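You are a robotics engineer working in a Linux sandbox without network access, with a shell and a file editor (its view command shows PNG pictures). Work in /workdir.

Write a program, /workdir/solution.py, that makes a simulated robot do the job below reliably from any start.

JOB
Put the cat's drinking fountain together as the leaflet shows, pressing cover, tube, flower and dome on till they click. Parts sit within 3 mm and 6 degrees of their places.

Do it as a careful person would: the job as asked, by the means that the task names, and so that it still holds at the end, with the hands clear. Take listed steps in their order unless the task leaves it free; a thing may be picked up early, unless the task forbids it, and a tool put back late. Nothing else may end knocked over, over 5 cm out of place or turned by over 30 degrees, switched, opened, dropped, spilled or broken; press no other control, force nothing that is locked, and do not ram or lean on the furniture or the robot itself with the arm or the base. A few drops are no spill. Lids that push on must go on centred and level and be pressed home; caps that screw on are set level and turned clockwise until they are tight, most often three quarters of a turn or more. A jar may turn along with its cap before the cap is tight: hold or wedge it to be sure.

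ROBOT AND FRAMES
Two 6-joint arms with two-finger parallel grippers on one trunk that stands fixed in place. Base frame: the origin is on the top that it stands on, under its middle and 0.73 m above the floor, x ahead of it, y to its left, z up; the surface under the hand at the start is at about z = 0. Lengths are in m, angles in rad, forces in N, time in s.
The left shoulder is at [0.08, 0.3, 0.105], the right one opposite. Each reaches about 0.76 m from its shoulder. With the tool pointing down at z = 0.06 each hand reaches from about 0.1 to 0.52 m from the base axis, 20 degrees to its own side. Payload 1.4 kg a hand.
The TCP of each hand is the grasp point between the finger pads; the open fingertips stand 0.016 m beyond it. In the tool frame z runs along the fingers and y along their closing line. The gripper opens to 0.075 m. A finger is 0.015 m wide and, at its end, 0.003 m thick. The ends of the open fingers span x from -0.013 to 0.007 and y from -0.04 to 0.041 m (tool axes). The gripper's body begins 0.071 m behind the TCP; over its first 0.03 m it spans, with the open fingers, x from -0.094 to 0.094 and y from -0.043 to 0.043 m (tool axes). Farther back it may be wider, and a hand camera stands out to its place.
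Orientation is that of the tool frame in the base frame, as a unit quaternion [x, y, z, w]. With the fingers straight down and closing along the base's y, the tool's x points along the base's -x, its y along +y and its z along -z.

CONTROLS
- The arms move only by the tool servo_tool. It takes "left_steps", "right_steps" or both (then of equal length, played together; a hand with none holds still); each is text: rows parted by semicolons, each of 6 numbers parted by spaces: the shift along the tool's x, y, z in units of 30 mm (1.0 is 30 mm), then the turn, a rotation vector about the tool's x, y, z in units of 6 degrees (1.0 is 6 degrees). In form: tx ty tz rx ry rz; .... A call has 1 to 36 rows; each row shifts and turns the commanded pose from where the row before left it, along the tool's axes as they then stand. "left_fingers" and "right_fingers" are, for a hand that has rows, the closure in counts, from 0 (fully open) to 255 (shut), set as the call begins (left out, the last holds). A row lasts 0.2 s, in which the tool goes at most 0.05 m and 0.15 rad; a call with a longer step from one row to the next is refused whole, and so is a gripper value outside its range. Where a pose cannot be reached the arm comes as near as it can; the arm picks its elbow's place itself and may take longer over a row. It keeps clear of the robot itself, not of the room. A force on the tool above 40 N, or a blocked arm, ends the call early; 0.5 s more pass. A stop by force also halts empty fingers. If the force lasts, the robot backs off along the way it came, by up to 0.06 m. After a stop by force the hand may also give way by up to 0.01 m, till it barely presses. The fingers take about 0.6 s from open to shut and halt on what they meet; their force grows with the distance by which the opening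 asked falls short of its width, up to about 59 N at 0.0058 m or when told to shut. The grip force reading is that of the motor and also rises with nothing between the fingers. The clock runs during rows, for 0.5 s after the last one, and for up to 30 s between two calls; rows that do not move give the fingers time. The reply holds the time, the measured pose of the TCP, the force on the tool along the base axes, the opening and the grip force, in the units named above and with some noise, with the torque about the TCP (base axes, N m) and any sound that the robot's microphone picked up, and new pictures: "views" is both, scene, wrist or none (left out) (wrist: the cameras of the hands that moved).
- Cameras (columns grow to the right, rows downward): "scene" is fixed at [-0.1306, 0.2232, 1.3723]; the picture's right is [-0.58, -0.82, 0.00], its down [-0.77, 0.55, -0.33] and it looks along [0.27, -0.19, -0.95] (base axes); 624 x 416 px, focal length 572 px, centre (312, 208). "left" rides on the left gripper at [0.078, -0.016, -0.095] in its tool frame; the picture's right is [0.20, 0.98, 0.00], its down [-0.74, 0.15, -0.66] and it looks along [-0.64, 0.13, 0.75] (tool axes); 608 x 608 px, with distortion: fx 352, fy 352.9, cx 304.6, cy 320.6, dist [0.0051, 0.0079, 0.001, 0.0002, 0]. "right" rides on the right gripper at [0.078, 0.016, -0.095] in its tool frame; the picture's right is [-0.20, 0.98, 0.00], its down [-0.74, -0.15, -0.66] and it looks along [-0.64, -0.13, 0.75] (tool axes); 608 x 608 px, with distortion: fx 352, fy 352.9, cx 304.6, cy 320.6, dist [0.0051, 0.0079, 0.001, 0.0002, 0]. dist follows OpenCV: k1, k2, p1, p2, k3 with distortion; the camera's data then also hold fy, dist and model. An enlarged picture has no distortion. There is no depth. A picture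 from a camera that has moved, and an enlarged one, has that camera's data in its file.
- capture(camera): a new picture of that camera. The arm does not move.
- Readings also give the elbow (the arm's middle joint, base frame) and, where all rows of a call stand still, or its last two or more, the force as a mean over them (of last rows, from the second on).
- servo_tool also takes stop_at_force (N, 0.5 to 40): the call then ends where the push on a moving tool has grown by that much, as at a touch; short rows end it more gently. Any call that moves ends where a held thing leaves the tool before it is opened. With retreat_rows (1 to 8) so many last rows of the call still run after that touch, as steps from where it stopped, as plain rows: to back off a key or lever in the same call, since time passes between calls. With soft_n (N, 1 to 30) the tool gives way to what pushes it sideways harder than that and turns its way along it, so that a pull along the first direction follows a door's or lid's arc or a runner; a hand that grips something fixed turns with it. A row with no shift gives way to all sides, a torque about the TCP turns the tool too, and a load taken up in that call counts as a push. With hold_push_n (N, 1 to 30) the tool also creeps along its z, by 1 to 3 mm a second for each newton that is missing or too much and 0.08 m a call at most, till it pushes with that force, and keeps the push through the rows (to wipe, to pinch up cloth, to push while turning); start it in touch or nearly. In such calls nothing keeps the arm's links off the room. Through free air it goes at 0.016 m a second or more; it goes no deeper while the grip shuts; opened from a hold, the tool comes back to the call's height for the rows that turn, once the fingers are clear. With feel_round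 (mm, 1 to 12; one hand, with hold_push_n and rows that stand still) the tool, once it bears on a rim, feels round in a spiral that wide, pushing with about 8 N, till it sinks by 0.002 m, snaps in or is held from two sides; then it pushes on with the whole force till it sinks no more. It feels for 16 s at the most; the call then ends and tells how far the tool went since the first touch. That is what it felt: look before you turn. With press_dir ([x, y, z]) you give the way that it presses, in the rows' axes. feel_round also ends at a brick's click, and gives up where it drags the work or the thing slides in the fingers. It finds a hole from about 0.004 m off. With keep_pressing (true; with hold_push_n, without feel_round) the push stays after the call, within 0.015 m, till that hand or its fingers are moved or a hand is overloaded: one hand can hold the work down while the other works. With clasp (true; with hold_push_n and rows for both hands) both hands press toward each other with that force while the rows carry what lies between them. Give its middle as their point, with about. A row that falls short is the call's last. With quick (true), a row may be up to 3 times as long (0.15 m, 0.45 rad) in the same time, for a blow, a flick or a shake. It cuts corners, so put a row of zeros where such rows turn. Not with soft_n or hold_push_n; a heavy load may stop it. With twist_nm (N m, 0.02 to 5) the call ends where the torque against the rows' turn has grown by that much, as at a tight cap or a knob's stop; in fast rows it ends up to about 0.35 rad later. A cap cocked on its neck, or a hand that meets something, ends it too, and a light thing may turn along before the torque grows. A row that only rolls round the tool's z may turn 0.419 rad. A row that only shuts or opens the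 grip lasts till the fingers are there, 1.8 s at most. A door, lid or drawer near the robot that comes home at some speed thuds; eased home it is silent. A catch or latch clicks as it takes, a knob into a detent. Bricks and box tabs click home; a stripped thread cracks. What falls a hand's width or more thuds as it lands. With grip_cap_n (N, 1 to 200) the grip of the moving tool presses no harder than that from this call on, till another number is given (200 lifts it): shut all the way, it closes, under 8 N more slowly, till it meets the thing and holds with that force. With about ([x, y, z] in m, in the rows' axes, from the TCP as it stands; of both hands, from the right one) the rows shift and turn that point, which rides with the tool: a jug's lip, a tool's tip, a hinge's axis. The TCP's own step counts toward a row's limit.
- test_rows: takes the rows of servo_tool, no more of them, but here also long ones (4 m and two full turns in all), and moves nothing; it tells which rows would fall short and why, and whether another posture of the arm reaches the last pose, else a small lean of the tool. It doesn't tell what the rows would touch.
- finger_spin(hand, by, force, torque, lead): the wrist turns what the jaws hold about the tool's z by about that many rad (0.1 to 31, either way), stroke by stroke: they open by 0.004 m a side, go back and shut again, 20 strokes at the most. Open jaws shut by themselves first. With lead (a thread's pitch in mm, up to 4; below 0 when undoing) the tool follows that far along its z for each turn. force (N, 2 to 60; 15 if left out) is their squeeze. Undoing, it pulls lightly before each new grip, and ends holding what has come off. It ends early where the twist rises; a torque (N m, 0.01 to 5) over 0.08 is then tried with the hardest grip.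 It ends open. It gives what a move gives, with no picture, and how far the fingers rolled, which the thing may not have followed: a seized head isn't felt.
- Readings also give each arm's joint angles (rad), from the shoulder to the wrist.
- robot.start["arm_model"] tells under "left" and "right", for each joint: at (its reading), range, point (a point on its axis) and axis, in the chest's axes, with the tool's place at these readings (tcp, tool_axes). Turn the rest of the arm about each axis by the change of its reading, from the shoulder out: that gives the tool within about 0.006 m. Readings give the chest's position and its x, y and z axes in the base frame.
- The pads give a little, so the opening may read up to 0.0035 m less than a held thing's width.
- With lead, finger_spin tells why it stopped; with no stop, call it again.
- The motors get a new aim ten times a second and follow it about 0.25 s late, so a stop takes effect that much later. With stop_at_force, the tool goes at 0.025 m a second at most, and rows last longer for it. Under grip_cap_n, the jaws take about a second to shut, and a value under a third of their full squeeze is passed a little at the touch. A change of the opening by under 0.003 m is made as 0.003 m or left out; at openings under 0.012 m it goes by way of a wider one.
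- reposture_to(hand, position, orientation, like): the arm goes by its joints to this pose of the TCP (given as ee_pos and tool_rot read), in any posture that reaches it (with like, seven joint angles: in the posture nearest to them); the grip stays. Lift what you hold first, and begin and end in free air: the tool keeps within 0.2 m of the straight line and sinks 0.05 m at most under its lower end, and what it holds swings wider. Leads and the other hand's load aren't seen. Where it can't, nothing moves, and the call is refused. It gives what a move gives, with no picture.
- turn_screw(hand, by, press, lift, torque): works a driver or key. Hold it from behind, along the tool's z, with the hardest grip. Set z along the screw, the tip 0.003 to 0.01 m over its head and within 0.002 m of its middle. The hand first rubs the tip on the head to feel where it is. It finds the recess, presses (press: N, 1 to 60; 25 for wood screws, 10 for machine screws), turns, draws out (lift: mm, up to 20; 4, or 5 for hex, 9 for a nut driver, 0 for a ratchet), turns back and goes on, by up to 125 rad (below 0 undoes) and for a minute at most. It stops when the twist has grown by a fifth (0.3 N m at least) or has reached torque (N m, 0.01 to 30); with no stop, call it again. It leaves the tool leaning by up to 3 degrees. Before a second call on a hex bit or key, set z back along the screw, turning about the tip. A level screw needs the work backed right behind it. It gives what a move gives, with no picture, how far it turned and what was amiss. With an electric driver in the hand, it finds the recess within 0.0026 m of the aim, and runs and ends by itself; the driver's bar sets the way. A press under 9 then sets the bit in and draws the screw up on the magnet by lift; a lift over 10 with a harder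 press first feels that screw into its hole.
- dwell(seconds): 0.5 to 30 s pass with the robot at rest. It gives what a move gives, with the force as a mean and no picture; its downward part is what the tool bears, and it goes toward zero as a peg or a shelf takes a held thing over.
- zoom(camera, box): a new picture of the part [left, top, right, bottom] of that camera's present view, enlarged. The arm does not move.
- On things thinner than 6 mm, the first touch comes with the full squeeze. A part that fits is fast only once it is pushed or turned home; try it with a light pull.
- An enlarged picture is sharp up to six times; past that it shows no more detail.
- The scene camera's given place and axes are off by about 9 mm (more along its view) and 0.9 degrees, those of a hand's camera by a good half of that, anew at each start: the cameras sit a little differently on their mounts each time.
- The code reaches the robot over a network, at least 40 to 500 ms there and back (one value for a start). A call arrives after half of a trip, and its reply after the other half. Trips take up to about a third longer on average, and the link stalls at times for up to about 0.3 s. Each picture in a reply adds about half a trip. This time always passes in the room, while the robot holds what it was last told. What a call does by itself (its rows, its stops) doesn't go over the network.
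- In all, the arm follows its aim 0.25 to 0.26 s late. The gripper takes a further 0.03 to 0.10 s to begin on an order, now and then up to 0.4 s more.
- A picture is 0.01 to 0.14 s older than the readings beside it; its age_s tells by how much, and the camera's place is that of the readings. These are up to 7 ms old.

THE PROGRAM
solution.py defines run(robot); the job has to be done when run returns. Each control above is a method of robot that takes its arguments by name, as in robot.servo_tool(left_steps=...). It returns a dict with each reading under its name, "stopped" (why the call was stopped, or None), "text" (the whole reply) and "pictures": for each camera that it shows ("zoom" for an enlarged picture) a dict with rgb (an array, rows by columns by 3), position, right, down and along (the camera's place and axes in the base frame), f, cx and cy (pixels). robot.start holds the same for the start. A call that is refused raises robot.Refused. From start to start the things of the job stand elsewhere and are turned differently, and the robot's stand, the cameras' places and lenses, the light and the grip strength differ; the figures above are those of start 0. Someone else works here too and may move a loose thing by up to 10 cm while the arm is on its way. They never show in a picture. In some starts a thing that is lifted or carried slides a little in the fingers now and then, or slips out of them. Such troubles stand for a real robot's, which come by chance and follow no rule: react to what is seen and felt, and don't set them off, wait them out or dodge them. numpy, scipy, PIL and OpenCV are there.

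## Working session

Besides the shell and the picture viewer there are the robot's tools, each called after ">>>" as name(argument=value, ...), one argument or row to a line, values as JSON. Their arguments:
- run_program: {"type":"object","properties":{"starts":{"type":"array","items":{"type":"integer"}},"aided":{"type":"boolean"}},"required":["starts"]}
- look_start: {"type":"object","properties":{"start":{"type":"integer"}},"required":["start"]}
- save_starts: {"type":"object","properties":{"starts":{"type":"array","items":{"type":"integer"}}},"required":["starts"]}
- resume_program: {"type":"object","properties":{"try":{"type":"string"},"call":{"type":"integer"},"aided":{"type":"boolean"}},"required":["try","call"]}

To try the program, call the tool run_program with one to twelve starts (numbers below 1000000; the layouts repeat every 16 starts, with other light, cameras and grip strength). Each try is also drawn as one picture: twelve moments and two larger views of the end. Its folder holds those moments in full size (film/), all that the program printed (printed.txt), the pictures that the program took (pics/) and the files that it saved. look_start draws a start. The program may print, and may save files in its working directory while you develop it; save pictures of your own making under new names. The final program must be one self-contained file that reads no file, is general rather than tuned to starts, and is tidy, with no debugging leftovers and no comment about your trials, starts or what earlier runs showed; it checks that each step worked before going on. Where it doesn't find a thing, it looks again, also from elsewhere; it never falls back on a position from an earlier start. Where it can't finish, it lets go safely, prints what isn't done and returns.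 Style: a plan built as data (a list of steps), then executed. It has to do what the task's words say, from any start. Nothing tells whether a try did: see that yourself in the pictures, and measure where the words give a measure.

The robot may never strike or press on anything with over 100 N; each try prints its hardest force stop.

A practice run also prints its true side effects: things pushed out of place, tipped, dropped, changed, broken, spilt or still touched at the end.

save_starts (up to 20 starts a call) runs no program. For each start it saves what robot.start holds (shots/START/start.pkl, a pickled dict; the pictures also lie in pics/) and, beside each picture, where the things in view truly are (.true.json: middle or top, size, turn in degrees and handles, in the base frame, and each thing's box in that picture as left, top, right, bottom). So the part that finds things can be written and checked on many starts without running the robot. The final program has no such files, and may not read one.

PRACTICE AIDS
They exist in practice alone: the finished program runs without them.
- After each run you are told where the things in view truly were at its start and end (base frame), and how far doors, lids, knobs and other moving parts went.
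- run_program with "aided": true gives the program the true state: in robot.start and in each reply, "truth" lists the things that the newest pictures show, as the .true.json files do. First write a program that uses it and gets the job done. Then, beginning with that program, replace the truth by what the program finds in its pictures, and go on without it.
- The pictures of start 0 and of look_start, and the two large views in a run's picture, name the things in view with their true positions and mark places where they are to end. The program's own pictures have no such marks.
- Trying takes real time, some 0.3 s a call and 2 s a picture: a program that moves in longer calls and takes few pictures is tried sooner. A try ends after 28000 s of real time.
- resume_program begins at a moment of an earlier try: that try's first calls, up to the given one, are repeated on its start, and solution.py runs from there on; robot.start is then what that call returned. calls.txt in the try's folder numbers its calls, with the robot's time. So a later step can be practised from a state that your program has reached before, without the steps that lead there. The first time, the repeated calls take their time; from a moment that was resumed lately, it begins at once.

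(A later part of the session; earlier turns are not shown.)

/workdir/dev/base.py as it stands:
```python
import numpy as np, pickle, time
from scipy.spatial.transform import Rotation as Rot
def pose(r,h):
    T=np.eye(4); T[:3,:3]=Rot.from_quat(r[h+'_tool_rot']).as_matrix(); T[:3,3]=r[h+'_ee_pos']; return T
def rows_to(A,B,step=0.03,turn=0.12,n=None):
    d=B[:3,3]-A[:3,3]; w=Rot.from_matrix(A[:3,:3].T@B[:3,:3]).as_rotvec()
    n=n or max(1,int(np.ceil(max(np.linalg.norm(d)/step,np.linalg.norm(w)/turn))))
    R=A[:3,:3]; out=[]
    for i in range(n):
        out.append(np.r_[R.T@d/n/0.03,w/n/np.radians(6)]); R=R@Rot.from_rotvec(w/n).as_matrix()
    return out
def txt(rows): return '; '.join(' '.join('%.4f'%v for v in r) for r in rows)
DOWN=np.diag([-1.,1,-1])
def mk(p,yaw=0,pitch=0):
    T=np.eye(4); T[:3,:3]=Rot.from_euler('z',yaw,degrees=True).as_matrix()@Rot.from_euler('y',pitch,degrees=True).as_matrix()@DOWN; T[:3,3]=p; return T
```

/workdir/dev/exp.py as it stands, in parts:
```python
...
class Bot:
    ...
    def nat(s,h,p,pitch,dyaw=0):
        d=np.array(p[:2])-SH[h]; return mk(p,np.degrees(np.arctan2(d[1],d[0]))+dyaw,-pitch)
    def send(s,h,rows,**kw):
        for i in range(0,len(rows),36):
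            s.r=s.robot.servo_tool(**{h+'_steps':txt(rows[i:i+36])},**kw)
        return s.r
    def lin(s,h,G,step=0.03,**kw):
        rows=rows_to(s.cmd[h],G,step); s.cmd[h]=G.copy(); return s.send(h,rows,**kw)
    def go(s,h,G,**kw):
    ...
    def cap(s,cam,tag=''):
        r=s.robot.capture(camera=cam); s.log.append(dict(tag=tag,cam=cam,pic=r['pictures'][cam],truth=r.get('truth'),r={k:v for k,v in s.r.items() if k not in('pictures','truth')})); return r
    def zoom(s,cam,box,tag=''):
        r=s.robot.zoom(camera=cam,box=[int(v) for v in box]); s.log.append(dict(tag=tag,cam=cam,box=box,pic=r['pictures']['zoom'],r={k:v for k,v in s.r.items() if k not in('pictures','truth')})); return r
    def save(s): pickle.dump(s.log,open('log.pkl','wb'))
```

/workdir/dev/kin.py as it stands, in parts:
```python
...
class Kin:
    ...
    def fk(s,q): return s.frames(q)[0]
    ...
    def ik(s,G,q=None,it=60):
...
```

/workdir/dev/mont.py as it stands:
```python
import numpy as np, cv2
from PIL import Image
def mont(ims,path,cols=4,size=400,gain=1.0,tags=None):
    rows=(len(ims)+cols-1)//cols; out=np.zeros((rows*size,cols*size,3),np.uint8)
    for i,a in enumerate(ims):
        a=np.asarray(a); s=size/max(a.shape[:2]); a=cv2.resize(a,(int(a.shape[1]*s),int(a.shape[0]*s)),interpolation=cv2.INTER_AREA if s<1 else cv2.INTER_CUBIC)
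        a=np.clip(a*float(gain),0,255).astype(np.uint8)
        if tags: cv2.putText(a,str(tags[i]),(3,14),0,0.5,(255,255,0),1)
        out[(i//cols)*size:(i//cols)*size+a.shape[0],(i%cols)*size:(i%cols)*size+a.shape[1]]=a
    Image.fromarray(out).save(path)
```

View /workdir/pics/a.png

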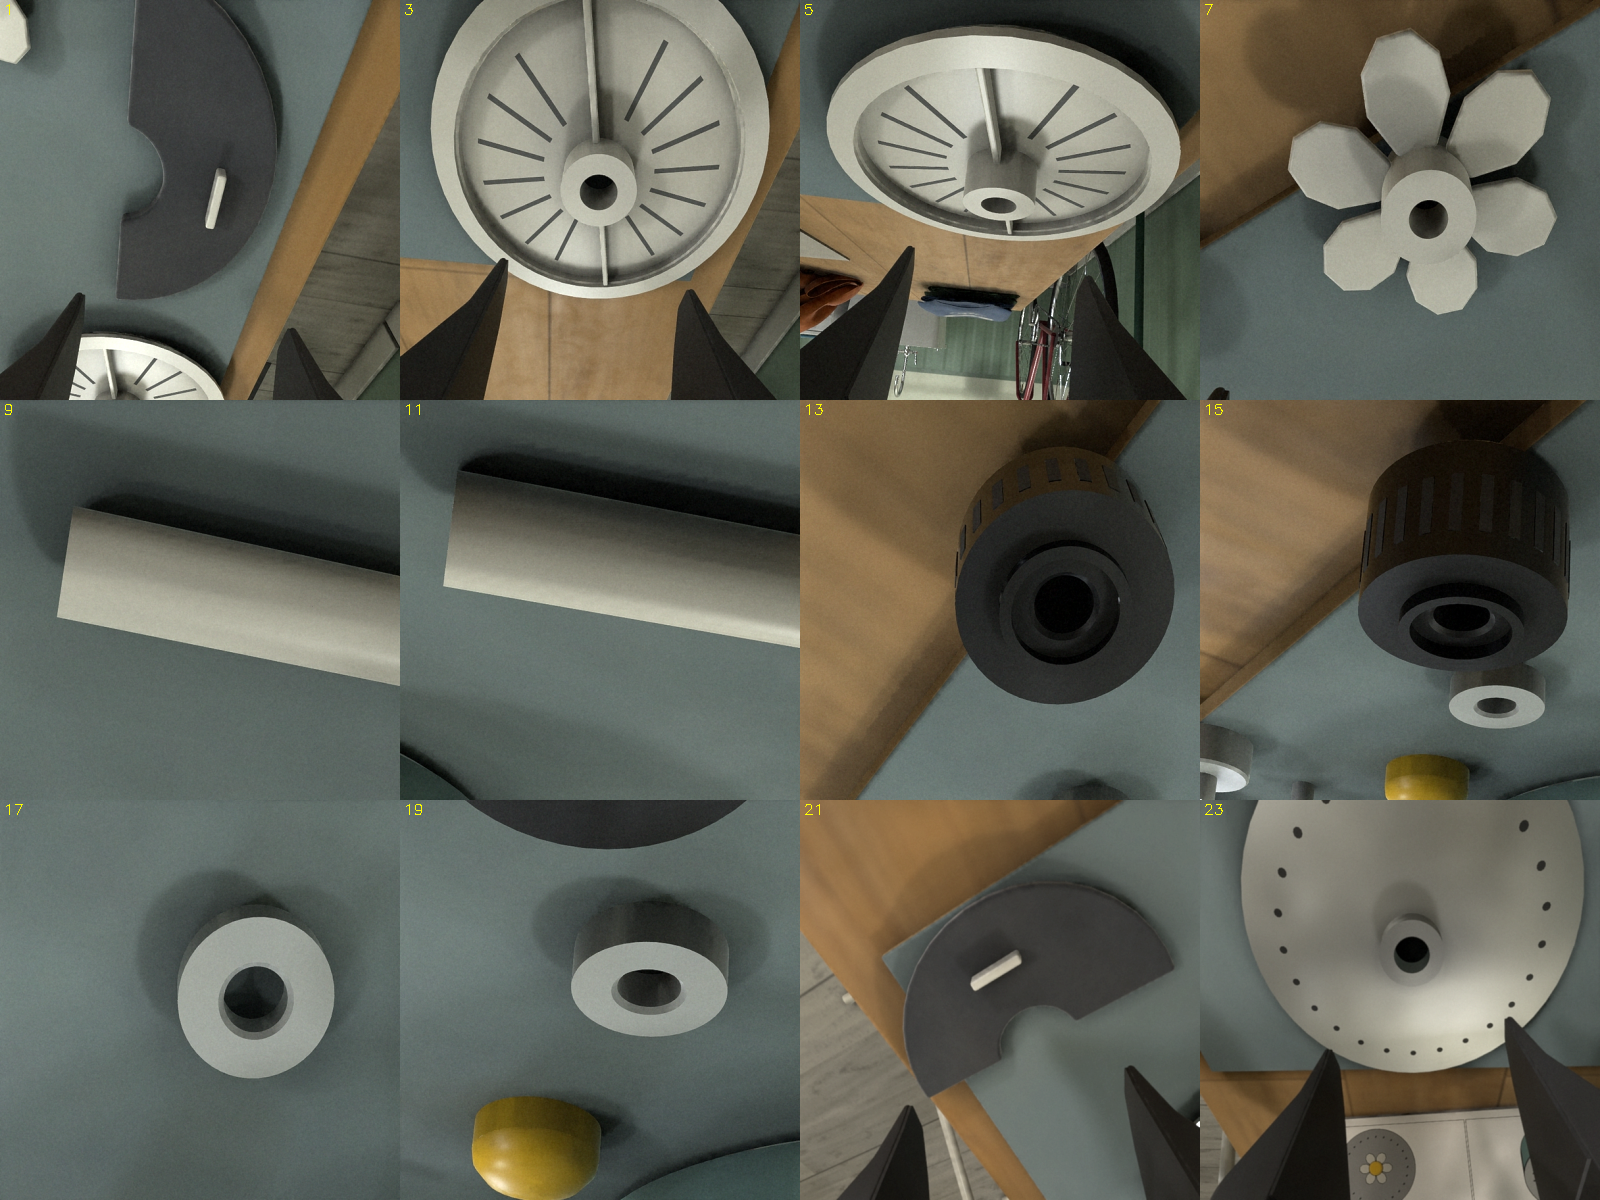

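View /workdir/pics/b.png

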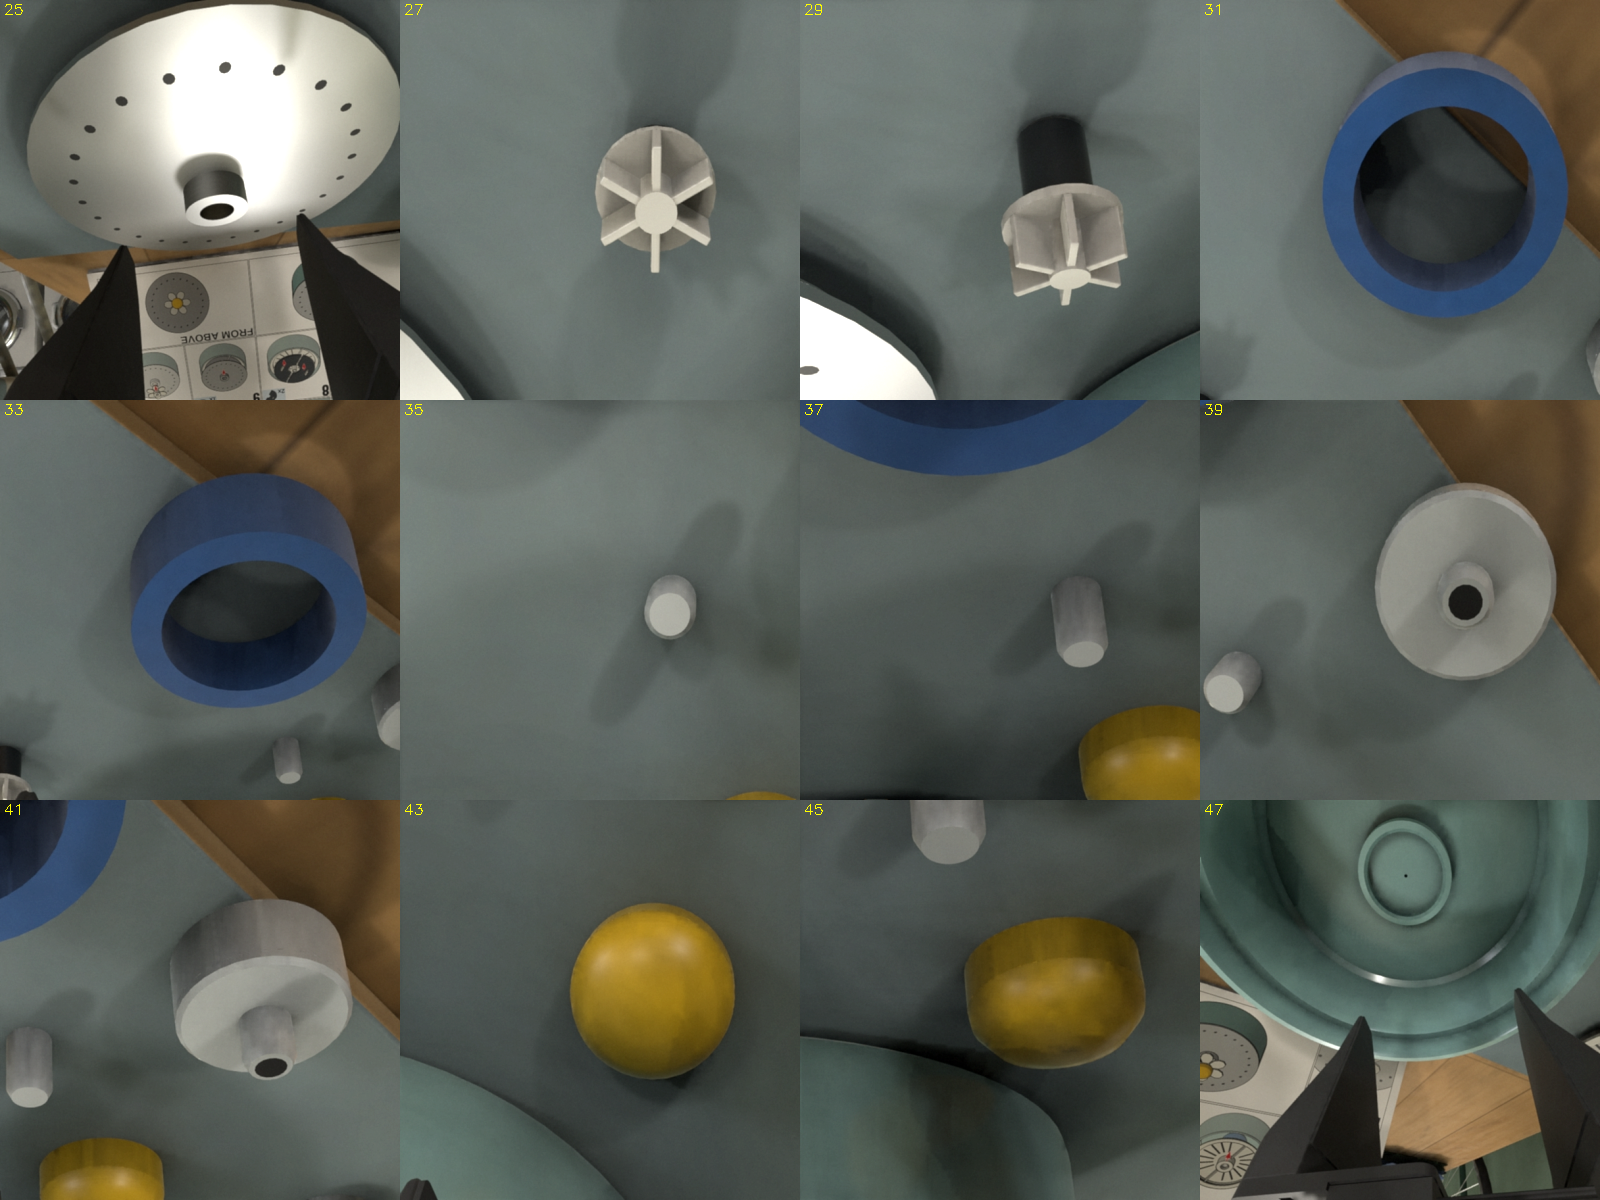

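```bash
cd /workdir
cd dev; python3 - <<'EOF'
from mont import *
ims=[np.array(Image.open(f'../shots/{s}/pics/000_{c}.png')) for s in range(16) for c in (['left'] if s%2 else ['right'])]
mont(ims,'../pics/a.png',cols=6,size=260,tags=range(16))
import json
for s in range(16):
    print(s,[ {k:v for k,v in json.load(open(f'../shots/{s}/pics/000_{c}.json')).items() if k in('f','fy','cx','cy','dist')} for c in ('left',)])
EOF
cd ..; cat > solution.py <<'EOF'
import numpy as np, pickle
from PIL import Image
def run(robot):
    p=robot.start['pictures']['scene']
    for h in ('left','right'):
        c=np.array(robot.start[h+'_ee_pos'])+[0.02,0,0.07]; e=c-p['position']; u=p['cx']+p['f']*(e@p['right'])/(e@p['along']); v=p['cy']+p['f']*(e@p['down'])/(e@p['along']); w=0.13*p['f']/(e@p['along'])
        r=robot.zoom(camera='scene',box=[int(max(0,u-w*1.3)),int(max(0,v-w)),int(min(624,u+w*1.3)),int(min(416,v+w))])
        Image.fromarray(r['pictures']['zoom']['rgb']).save(h+'.png')
    r=robot.servo_tool(left_steps='0 0 0 0 0 0',left_fingers=200,views='wrist')
    print(r['text'])
EOF
```

```text
0 [{'f': 352.0, 'cx': 304.6, 'cy': 320.6, 'fy': 352.9, 'dist': [0.0051, 0.0079, 0.001, 0.0002, 0]}]
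1 [{'f': 352.0, 'cx': 304.6, 'cy': 320.6, 'fy': 352.9, 'dist': [0.0051, 0.0079, 0.001, 0.0002, 0]}]
2 [{'f': 352.0, 'cx': 304.6, 'cy': 320.6, 'fy': 352.9, 'dist': [0.0051, 0.0079, 0.001, 0.0002, 0]}]
3 [{'f': 352.0, 'cx': 304.6, 'cy': 320.6, 'fy': 352.9, 'dist': [0.0051, 0.0079, 0.001, 0.0002, 0]}]
4 [{'f': 352.0, 'cx': 304.6, 'cy': 320.6, 'fy': 352.9, 'dist': [0.0051, 0.0079, 0.001, 0.0002, 0]}]
5 [{'f': 352.0, 'cx': 304.6, 'cy': 320.6, 'fy': 352.9, 'dist': [0.0051, 0.0079, 0.001, 0.0002, 0]}]
6 [{'f': 352.0, 'cx': 304.6, 'cy': 320.6, 'fy': 352.9, 'dist': [0.0051, 0.0079, 0.001, 0.0002, 0]}]
7 [{'f': 352.0, 'cx': 304.6, 'cy': 320.6, 'fy': 352.9, 'dist': [0.0051, 0.0079, 0.001, 0.0002, 0]}]
8 [{'f': 352.0, 'cx': 304.6, 'cy': 320.6, 'fy': 352.9, 'dist': [0.0051, 0.0079, 0.001, 0.0002, 0]}]
9 [{'f': 352.0, 'cx': 304.6, 'cy': 320.6, 'fy': 352.9, 'dist': [0.0051, 0.0079, 0.001, 0.0002, 0]}]
10 [{'f': 352.0, 'cx': 304.6, 'cy': 320.6, 'fy': 352.9, 'dist': [0.0051, 0.0079, 0.001, 0.0002, 0]}]
11 [{'f': 352.0, 'cx': 304.6, 'cy': 320.6, 'fy': 352.9, 'dist': [0.0051, 0.0079, 0.001, 0.0002, 0]}]
12 [{'f': 352.0, 'cx': 304.6, 'cy': 320.6, 'fy': 352.9, 'dist': [0.0051, 0.0079, 0.001, 0.0002, 0]}]
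13 [{'f': 352.0, 'cx': 304.6, 'cy': 320.6, 'fy': 352.9, 'dist': [0.0051, 0.0079, 0.001, 0.0002, 0]}]
14 [{'f': 352.0, 'cx': 304.6, 'cy': 320.6, 'fy': 352.9, 'dist': [0.0051, 0.0079, 0.001, 0.0002, 0]}]
15 [{'f': 352.0, 'cx': 304.6, 'cy': 320.6, 'fy': 352.9, 'dist': [0.0051, 0.0079, 0.001, 0.0002, 0]}]
```

View /workdir/pics/a.png

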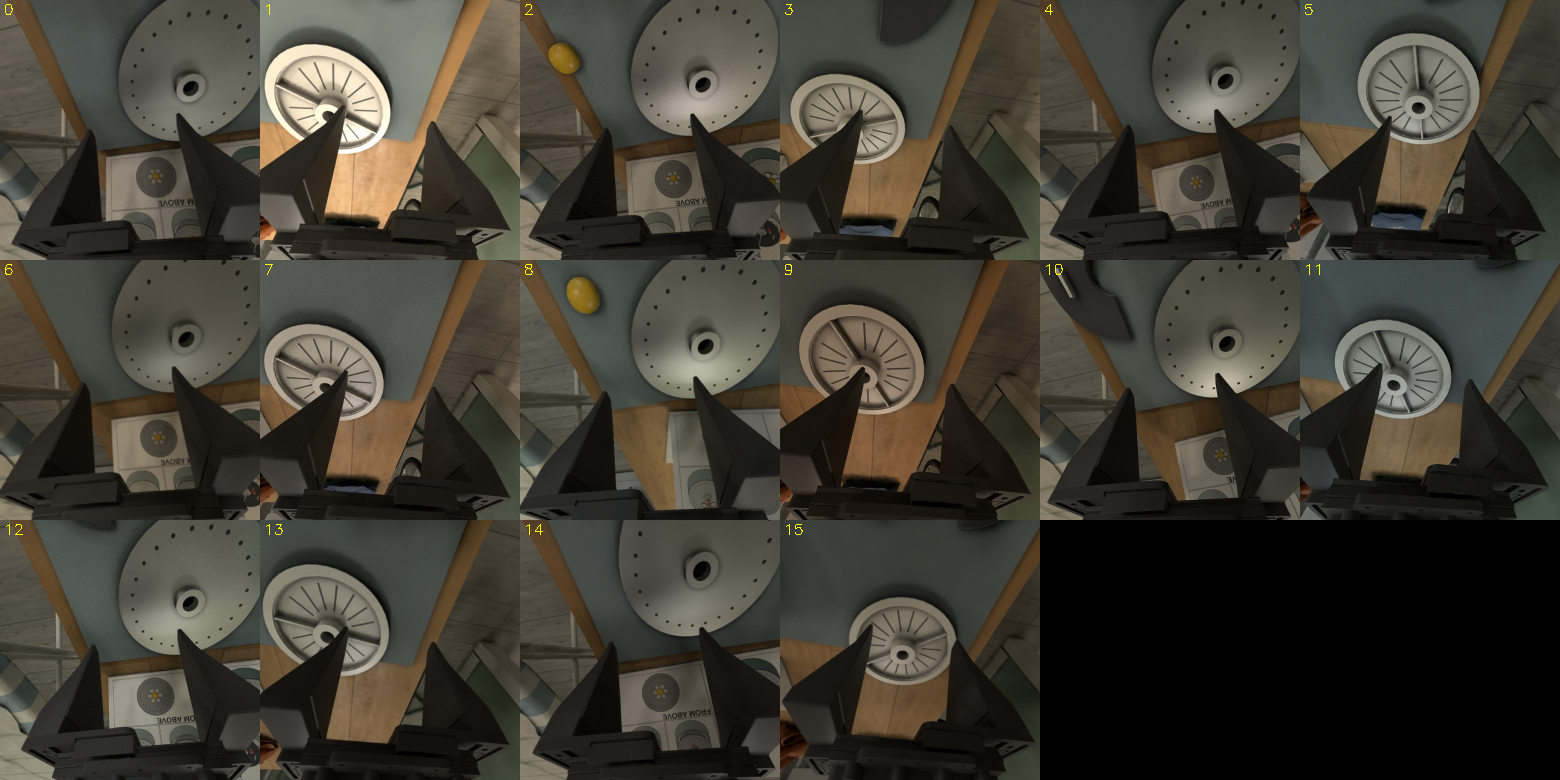

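```bash
cd /workdir; cat dev/base.py dev/kin.py dev/exp.py > solution.py; cat >> solution.py <<'EOF'
def run(robot):
    b=Bot(robot); h='right'; rng=np.random.default_rng(0); M=[]
    def rec(tag):
        r=b.r; M.append(dict(tag=tag,cmd=b.cmd[h].copy(),T=pose(r,h),q=b.q(h),f=r[h+'_contact_force'],tq=r[h+'_ft_torque'],t=r['time'],text=r['text']))
    G=b.nat(h,[0.36,-0.295,0.15],20); b.go(h,G)
    G=b.nat(h,[0.375,-0.015,0.15],20); b.go(h,G); rec('arrive')
    def shifted(d):
        B=G.copy(); B[:3,3]+=d; return B
    for i in range(12):
        b.lin(h,shifted(rng.uniform(-.02,.02,3))); b.lin(h,G); rec('plain')
    K=b.K[h]; qg,_=K.ik(G,b.q(h))
    for name,amp,dec,n in (('d1',0.02,0.75,10),('d2',0.015,0.85,16),('d3',0.012,0.7,6)):
        for i in range(8):
            b.lin(h,shifted(rng.uniform(-.02,.02,3))); rows=rows_to(b.cmd[h],G); A=G
            for k in range(n+1):
                B=K.fk(qg+(-1)**k*amp*dec**k*np.array([0.7,1,1,1,1,1])) if k<n else G
                rows+=rows_to(A,B,n=1); A=B
            b.cmd[h]=G.copy(); b.send(h,rows); rec(name)
    for i in range(3):
        b.lin(h,shifted([0,0,0.02])); rec('top')
        for k in range(14):
            b.lin(h,shifted([0,0,0.02-0.002*(k+1)])); rec('down')
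    for j in range(6):
        b.lin(h,G)
        for k in list(range(1,7))+list(range(5,-7,-1)):
            q=qg.copy(); q[j]+=0.003*k; b.lin(h,K.fk(q)); rec('j%d'%j)
    pickle.dump(M,open('motion.pkl','wb'))
    b.go(h,b.nat(h,[0.3,-0.12,0.16],10,-55))
    for yaw,pos,pitch in ((-90,[0.29,0.1,0.17],35),):
        b.go('left',mk([0.30,0.25,0.17],-20,-20)); b.go('left',mk(pos,yaw+20,-pitch)); print(b.r['text']); b.cap('left','grip')
        b.send(h,[np.zeros(6)]*3,right_fingers=255); b.cap('left','grip'); b.cap('right','shut')
        b.go(h,b.nat(h,[0.3,-0.14,0.16],10,30)); b.cap('left','grip')
        b.send(h,[np.zeros(6)]*3,right_fingers=0); b.cap('left','grip'); b.cap('right','open')
    b.save()
EOF
```

```text
(no output)
```

>>> run_program(
  starts=[1],
  aided=true,
)

```text
start 1: the program ran to its end; ended at 249 s after 245 calls; force stops 0; side effects: none; picture: runs/007_start1/film.png
truly, at the start (base frame, m): cordless pump middle [0.263, 0.215, 0.024], turned 132.0 degrees; impeller middle [0.241, -0.109, 0.021], turned 37.0 degrees; foam ring middle [0.106, -0.119, 0.01], turned 18.0 degrees; filter dish middle [0.449, 0.222, 0.022], turned -22.0 degrees; carbon filter middle [0.243, 0.307, 0.019], turned 90.0 degrees; carbon filter middle [0.243, -0.337, 0.019], turned -90.0 degrees; drinking plate middle [0.4, -0.225, 0.021], turned -90.0 degrees; impeller cover middle [0.154, -0.246, 0.018], turned 13.0 degrees; riser tube middle [0.129, 0.225, 0.008], turned -100.0 degrees; flower spout middle [0.094, 0.08, 0.013], turned 105.0 degrees; flower dome middle [0.275, -0.22, 0.018], turned 74.0 degrees; fountain leaflet middle [0.632, -0.186, 0.133], turned -91.0 degrees; fountain basin middle [0.375, -0.015, 0.047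], turned -90.0 degrees; drying board middle [0.33, -0.015, 0.012], turned -90.0 degrees; linen napkin middle [0.568, -0.602, 0.131], its own corners [[0.735, -0.441, 0.132], [0.431, -0.437, 0.134], [0.413, -0.744, 0.131], [0.718, -0.749, 0.131]], 100% lying open; badge stand leaflet middle [0.175, -0.309, -0.207], turned -180.0 degrees
truly, at the end (base frame, m): impeller middle [0.241, -0.109, 0.021], turned 37.0 degrees; foam ring middle [0.106, -0.119, 0.01], turned 18.0 degrees; filter dish middle [0.449, 0.222, 0.022], turned -22.0 degrees; carbon filter middle [0.243, 0.307, 0.019], turned 90.0 degrees; carbon filter middle [0.243, -0.337, 0.019], turned -90.0 degrees; drinking plate middle [0.4, -0.225, 0.021], turned -90.0 degrees; impeller cover middle [0.154, -0.246, 0.018], turned 13.0 degrees; riser tube middle [0.129, 0.225, 0.008], turned -100.0 degrees; flower spout middle [0.094, 0.08, 0.013], turned 105.0 degrees; flower dome middle [0.275, -0.22, 0.018], turned 74.0 degrees; fountain basin middle [0.375, -0.015, 0.047], turned -90.0 degrees; drying board middle [0.33, -0.015, 0.012], turned -90.0 degrees; fountain leaflet middle [0.632, -0.186, 0.133], turned -91.0 degrees
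time: 242.3
left_ee_pos: [0.2907, 0.1034, 0.1741]
left_tool_rot: [0.541, 0.785, -0.168, 0.25]
left_contact_force: [0.1, 1.0, 0.3]
left_ft_torque: [0.06, 0.05, 0.02]
left_finger_gap: 0.0751
left_grip_force: 0.1
left_joint angles: [0.597, -0.209, 0.0, 1.876, 0.949, 1.241, -0.52]
left_elbow: [0.031, 0.3201, 0.3632]
right_ee_pos: [0.3, -0.1172, 0.1587]
right_tool_rot: [0.151, 0.985, -0.014, 0.084]
right_contact_force: [3.3, 2.6, 1.1]
right_ft_torque: [0.02, -0.01, 0.01]
right_finger_gap: 0.0751
right_grip_force: 0.0
right_joint angles: [0.611, 0.129, 0.0, 1.536, 1.375, 1.705, 0.908]
right_elbow: [0.104, -0.2691, 0.3669]
left joints allow a turn about the tool's z of: [1.571, -2.793]
chest position: [0.0, -0.0001, 0.105]
chest axes: [[1.0, 0.0, 0.0], [0.0, 1.0, 0.0], [0.0, 0.0, 1.0]]
```

```bash
cd /workdir/dev; python3 - <<'EOF'
from kin import *
from mont import *
np.set_printoptions(precision=1,suppress=True,linewidth=170)
st=pickle.load(open('../shots/1/start.pkl','rb')); K=Kin(st,'right')
M=pickle.load(open('../runs/007_start1/motion.pkl','rb'))
import collections
G=collections.defaultdict(list)
for m in M:
    qc,_=K.ik(m['cmd'],m['q']); qm,_=K.ik(m['T'],m['q'])
    G[m['tag']].append(np.r_[(m['T'][:3,3]-m['cmd'][:3,3])*1000,(m['q']-qc)*1000,m['f']])
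print('fk check',(K.fk(M[0]['q'])[:3,3]-M[0]['T'][:3,3])*1000)
for k in ('plain','d1','d2','d3'):
    a=np.array(G[k]); print(k,'mean',a.mean(0),'\n   sd',a.std(0))
print(np.array(G['down'])[:28,:9])
for j in range(6): print(j,np.array(G['j%d'%j])[:,3+j])
L=pickle.load(open('../runs/007_start1/log.pkl','rb'))
mont([l['pic']['rgb'] for l in L],'../pics/a.png',cols=3,size=520,gain=1.5)
EOF
```

```text
fk check [ 0.3 -0.  -0.1]
plain mean [ 0.7 -0.6 -2.5 -0.2  7.8 -3.1  2.9  4.   0.3  1.7  1.3  0.8] 
   sd [ 2.4  1.7  5.1  6.1 15.   8.8  8.1  3.3  6.   5.3  4.6  3.1]
d1 mean [-0.8 -1.2 -1.3 -0.8  1.5  1.6  4.5 -0.8 -0.9  0.  -0.  -0.6] 
   sd [0.5 0.5 1.8 0.9 5.1 3.7 2.6 1.4 1.9 3.  2.1 1.7]
d2 mean [-1.7 -2.   0.1 -0.3 -3.8  4.4  6.7 -0.3 -2.   1.1  1.   0.3] 
   sd [0.4 0.6 1.5 1.4 2.2 4.7 2.6 1.3 1.6 2.3 2.2 1.6]
d3 mean [-1.6 -1.7 -2.7  0.7  5.8  0.1 10.9  2.5  0.8  3.   2.9  1.6] 
   sd [0.6 1.1 0.6 2.2 4.9 6.8 3.3 1.3 1.9 1.9 1.6 1.2]
[[ -1.3  -1.5   3.3   1.7 -10.1   4.1   3.6   2.2   0.1]
 [ -1.4  -1.    4.1   1.7  -7.3  -5.4   9.3   2.2   0.1]
 [ -1.6  -1.5   2.5   1.7  -4.6  -3.6   9.8   2.2   0.1]
 [ -1.3  -1.6   3.2  -0.3  -2.1 -10.6  16.3   2.2   0.1]
 [ -1.9  -1.9   0.8  -0.3   0.4  -6.4  14.6   2.2   0.1]
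 [ -1.5  -1.7  -0.3  -0.3   2.7  -4.   13.9   2.2   0.1]
 [ -1.1  -1.2   0.4   1.7   4.9 -11.4  16.1   2.2   0.1]
 [ -1.7  -1.6  -1.3   1.7   7.   -7.7  16.2   2.2   0.1]
 [ -1.7  -1.8  -2.4   1.7   9.   -6.7  17.3   2.2   0.1]
 [ -0.7  -1.1  -1.6  -0.3  10.9 -11.6  17.3   2.2   0.1]
 [ -1.6  -0.9  -3.    1.7  12.7  -8.3  15.2   2.2   0.1]
 [ -1.5  -1.6  -3.4   1.7  12.4  -6.9  17.    2.2   0.1]
 [ -1.4  -1.7  -2.3   1.7   9.   -5.3  15.8   2.2   0.1]
 [ -1.3  -1.2  -2.    1.7  10.6 -10.6  15.6   2.2   0.1]
 [ -1.3  -2.2   5.1  -0.3 -12.1  -2.9   8.6   2.2  -1.9]
 [ -0.9  -2.3   6.6  -2.3  -9.3 -10.4  14.3   2.2  -1.9]
 [ -1.5  -2.5   3.   -0.3  -6.6  -3.6  11.8   2.2  -1.9]
 [ -1.3  -2.1   2.8  -0.3  -4.1  -6.6  14.3   2.2   0.1]
 [ -1.1  -1.8   2.5  -0.3  -1.6  -8.4  14.6   2.2   0.1]
 [ -0.6  -2.1  -0.2  -2.3   0.7  -2.    9.9   2.2  -1.9]
 [ -1.5  -1.8  -1.2  -0.3   2.9  -3.4  12.1   2.2   0.1]
 [ -1.   -1.2  -1.2   1.7   5.   -3.7  11.2   2.2   0.1]
 [ -0.8  -1.4  -1.3  -0.3   7.   -7.7  13.3   2.2   0.1]
 [ -0.8  -1.9  -3.6  -0.3   8.9  -1.6  12.3   2.2   0.1]
 [ -1.3  -2.2  -4.6  -0.3  10.7  -0.4  10.2   2.2   0.1]
 [ -1.   -2.2  -4.   -0.3  10.4  -3.9  12.1   2.2   0.1]
 [ -1.2  -1.9  -4.8  -0.3  12.   -1.3  11.8   2.2   0.1]
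 [ -1.6  -1.9  -4.7  -0.3  10.6   2.4   8.6   2.2   0.1]]
0 [-0.3 -3.3 -6.3 -5.3 -5.3 -3.3 -0.3  2.7  2.7  3.7  3.7  2.7  4.7  1.7  1.7  2.7  3.7  5.7]
1 [ -1.1  -2.1  -7.1  -8.1 -11.1 -12.1  -9.1  -8.1  -3.1  -0.1   2.9   3.9   6.9   9.9   8.9  11.9  13.9  14.9]
2 [ 4.3  4.3  8.3  5.3  2.3  1.3  4.3  7.3  8.3  4.4  7.4 -1.6  1.4 -0.6 -6.6 -3.6  6.3  9.3]
3 [ -4.7  -6.7  -5.7  -8.7  -8.7 -11.7  -8.7  -5.7   3.3   6.3   9.3  10.3   9.3  12.3  15.3   4.3   7.3  10.3]
4 [ 0.2 -2.8  0.2 -4.8 -2.8 -5.8 -2.8  0.2  1.2  4.2  7.2  3.2  6.2  9.2  4.2  8.2 11.2 14.2]
5 [ -4.9  -2.9  -5.9  -8.9  -9.9 -12.9  -9.9  -6.9  -3.9  -0.9   2.1   3.1   6.1   9.1   9.1  12.1   3.1   6.1]
```

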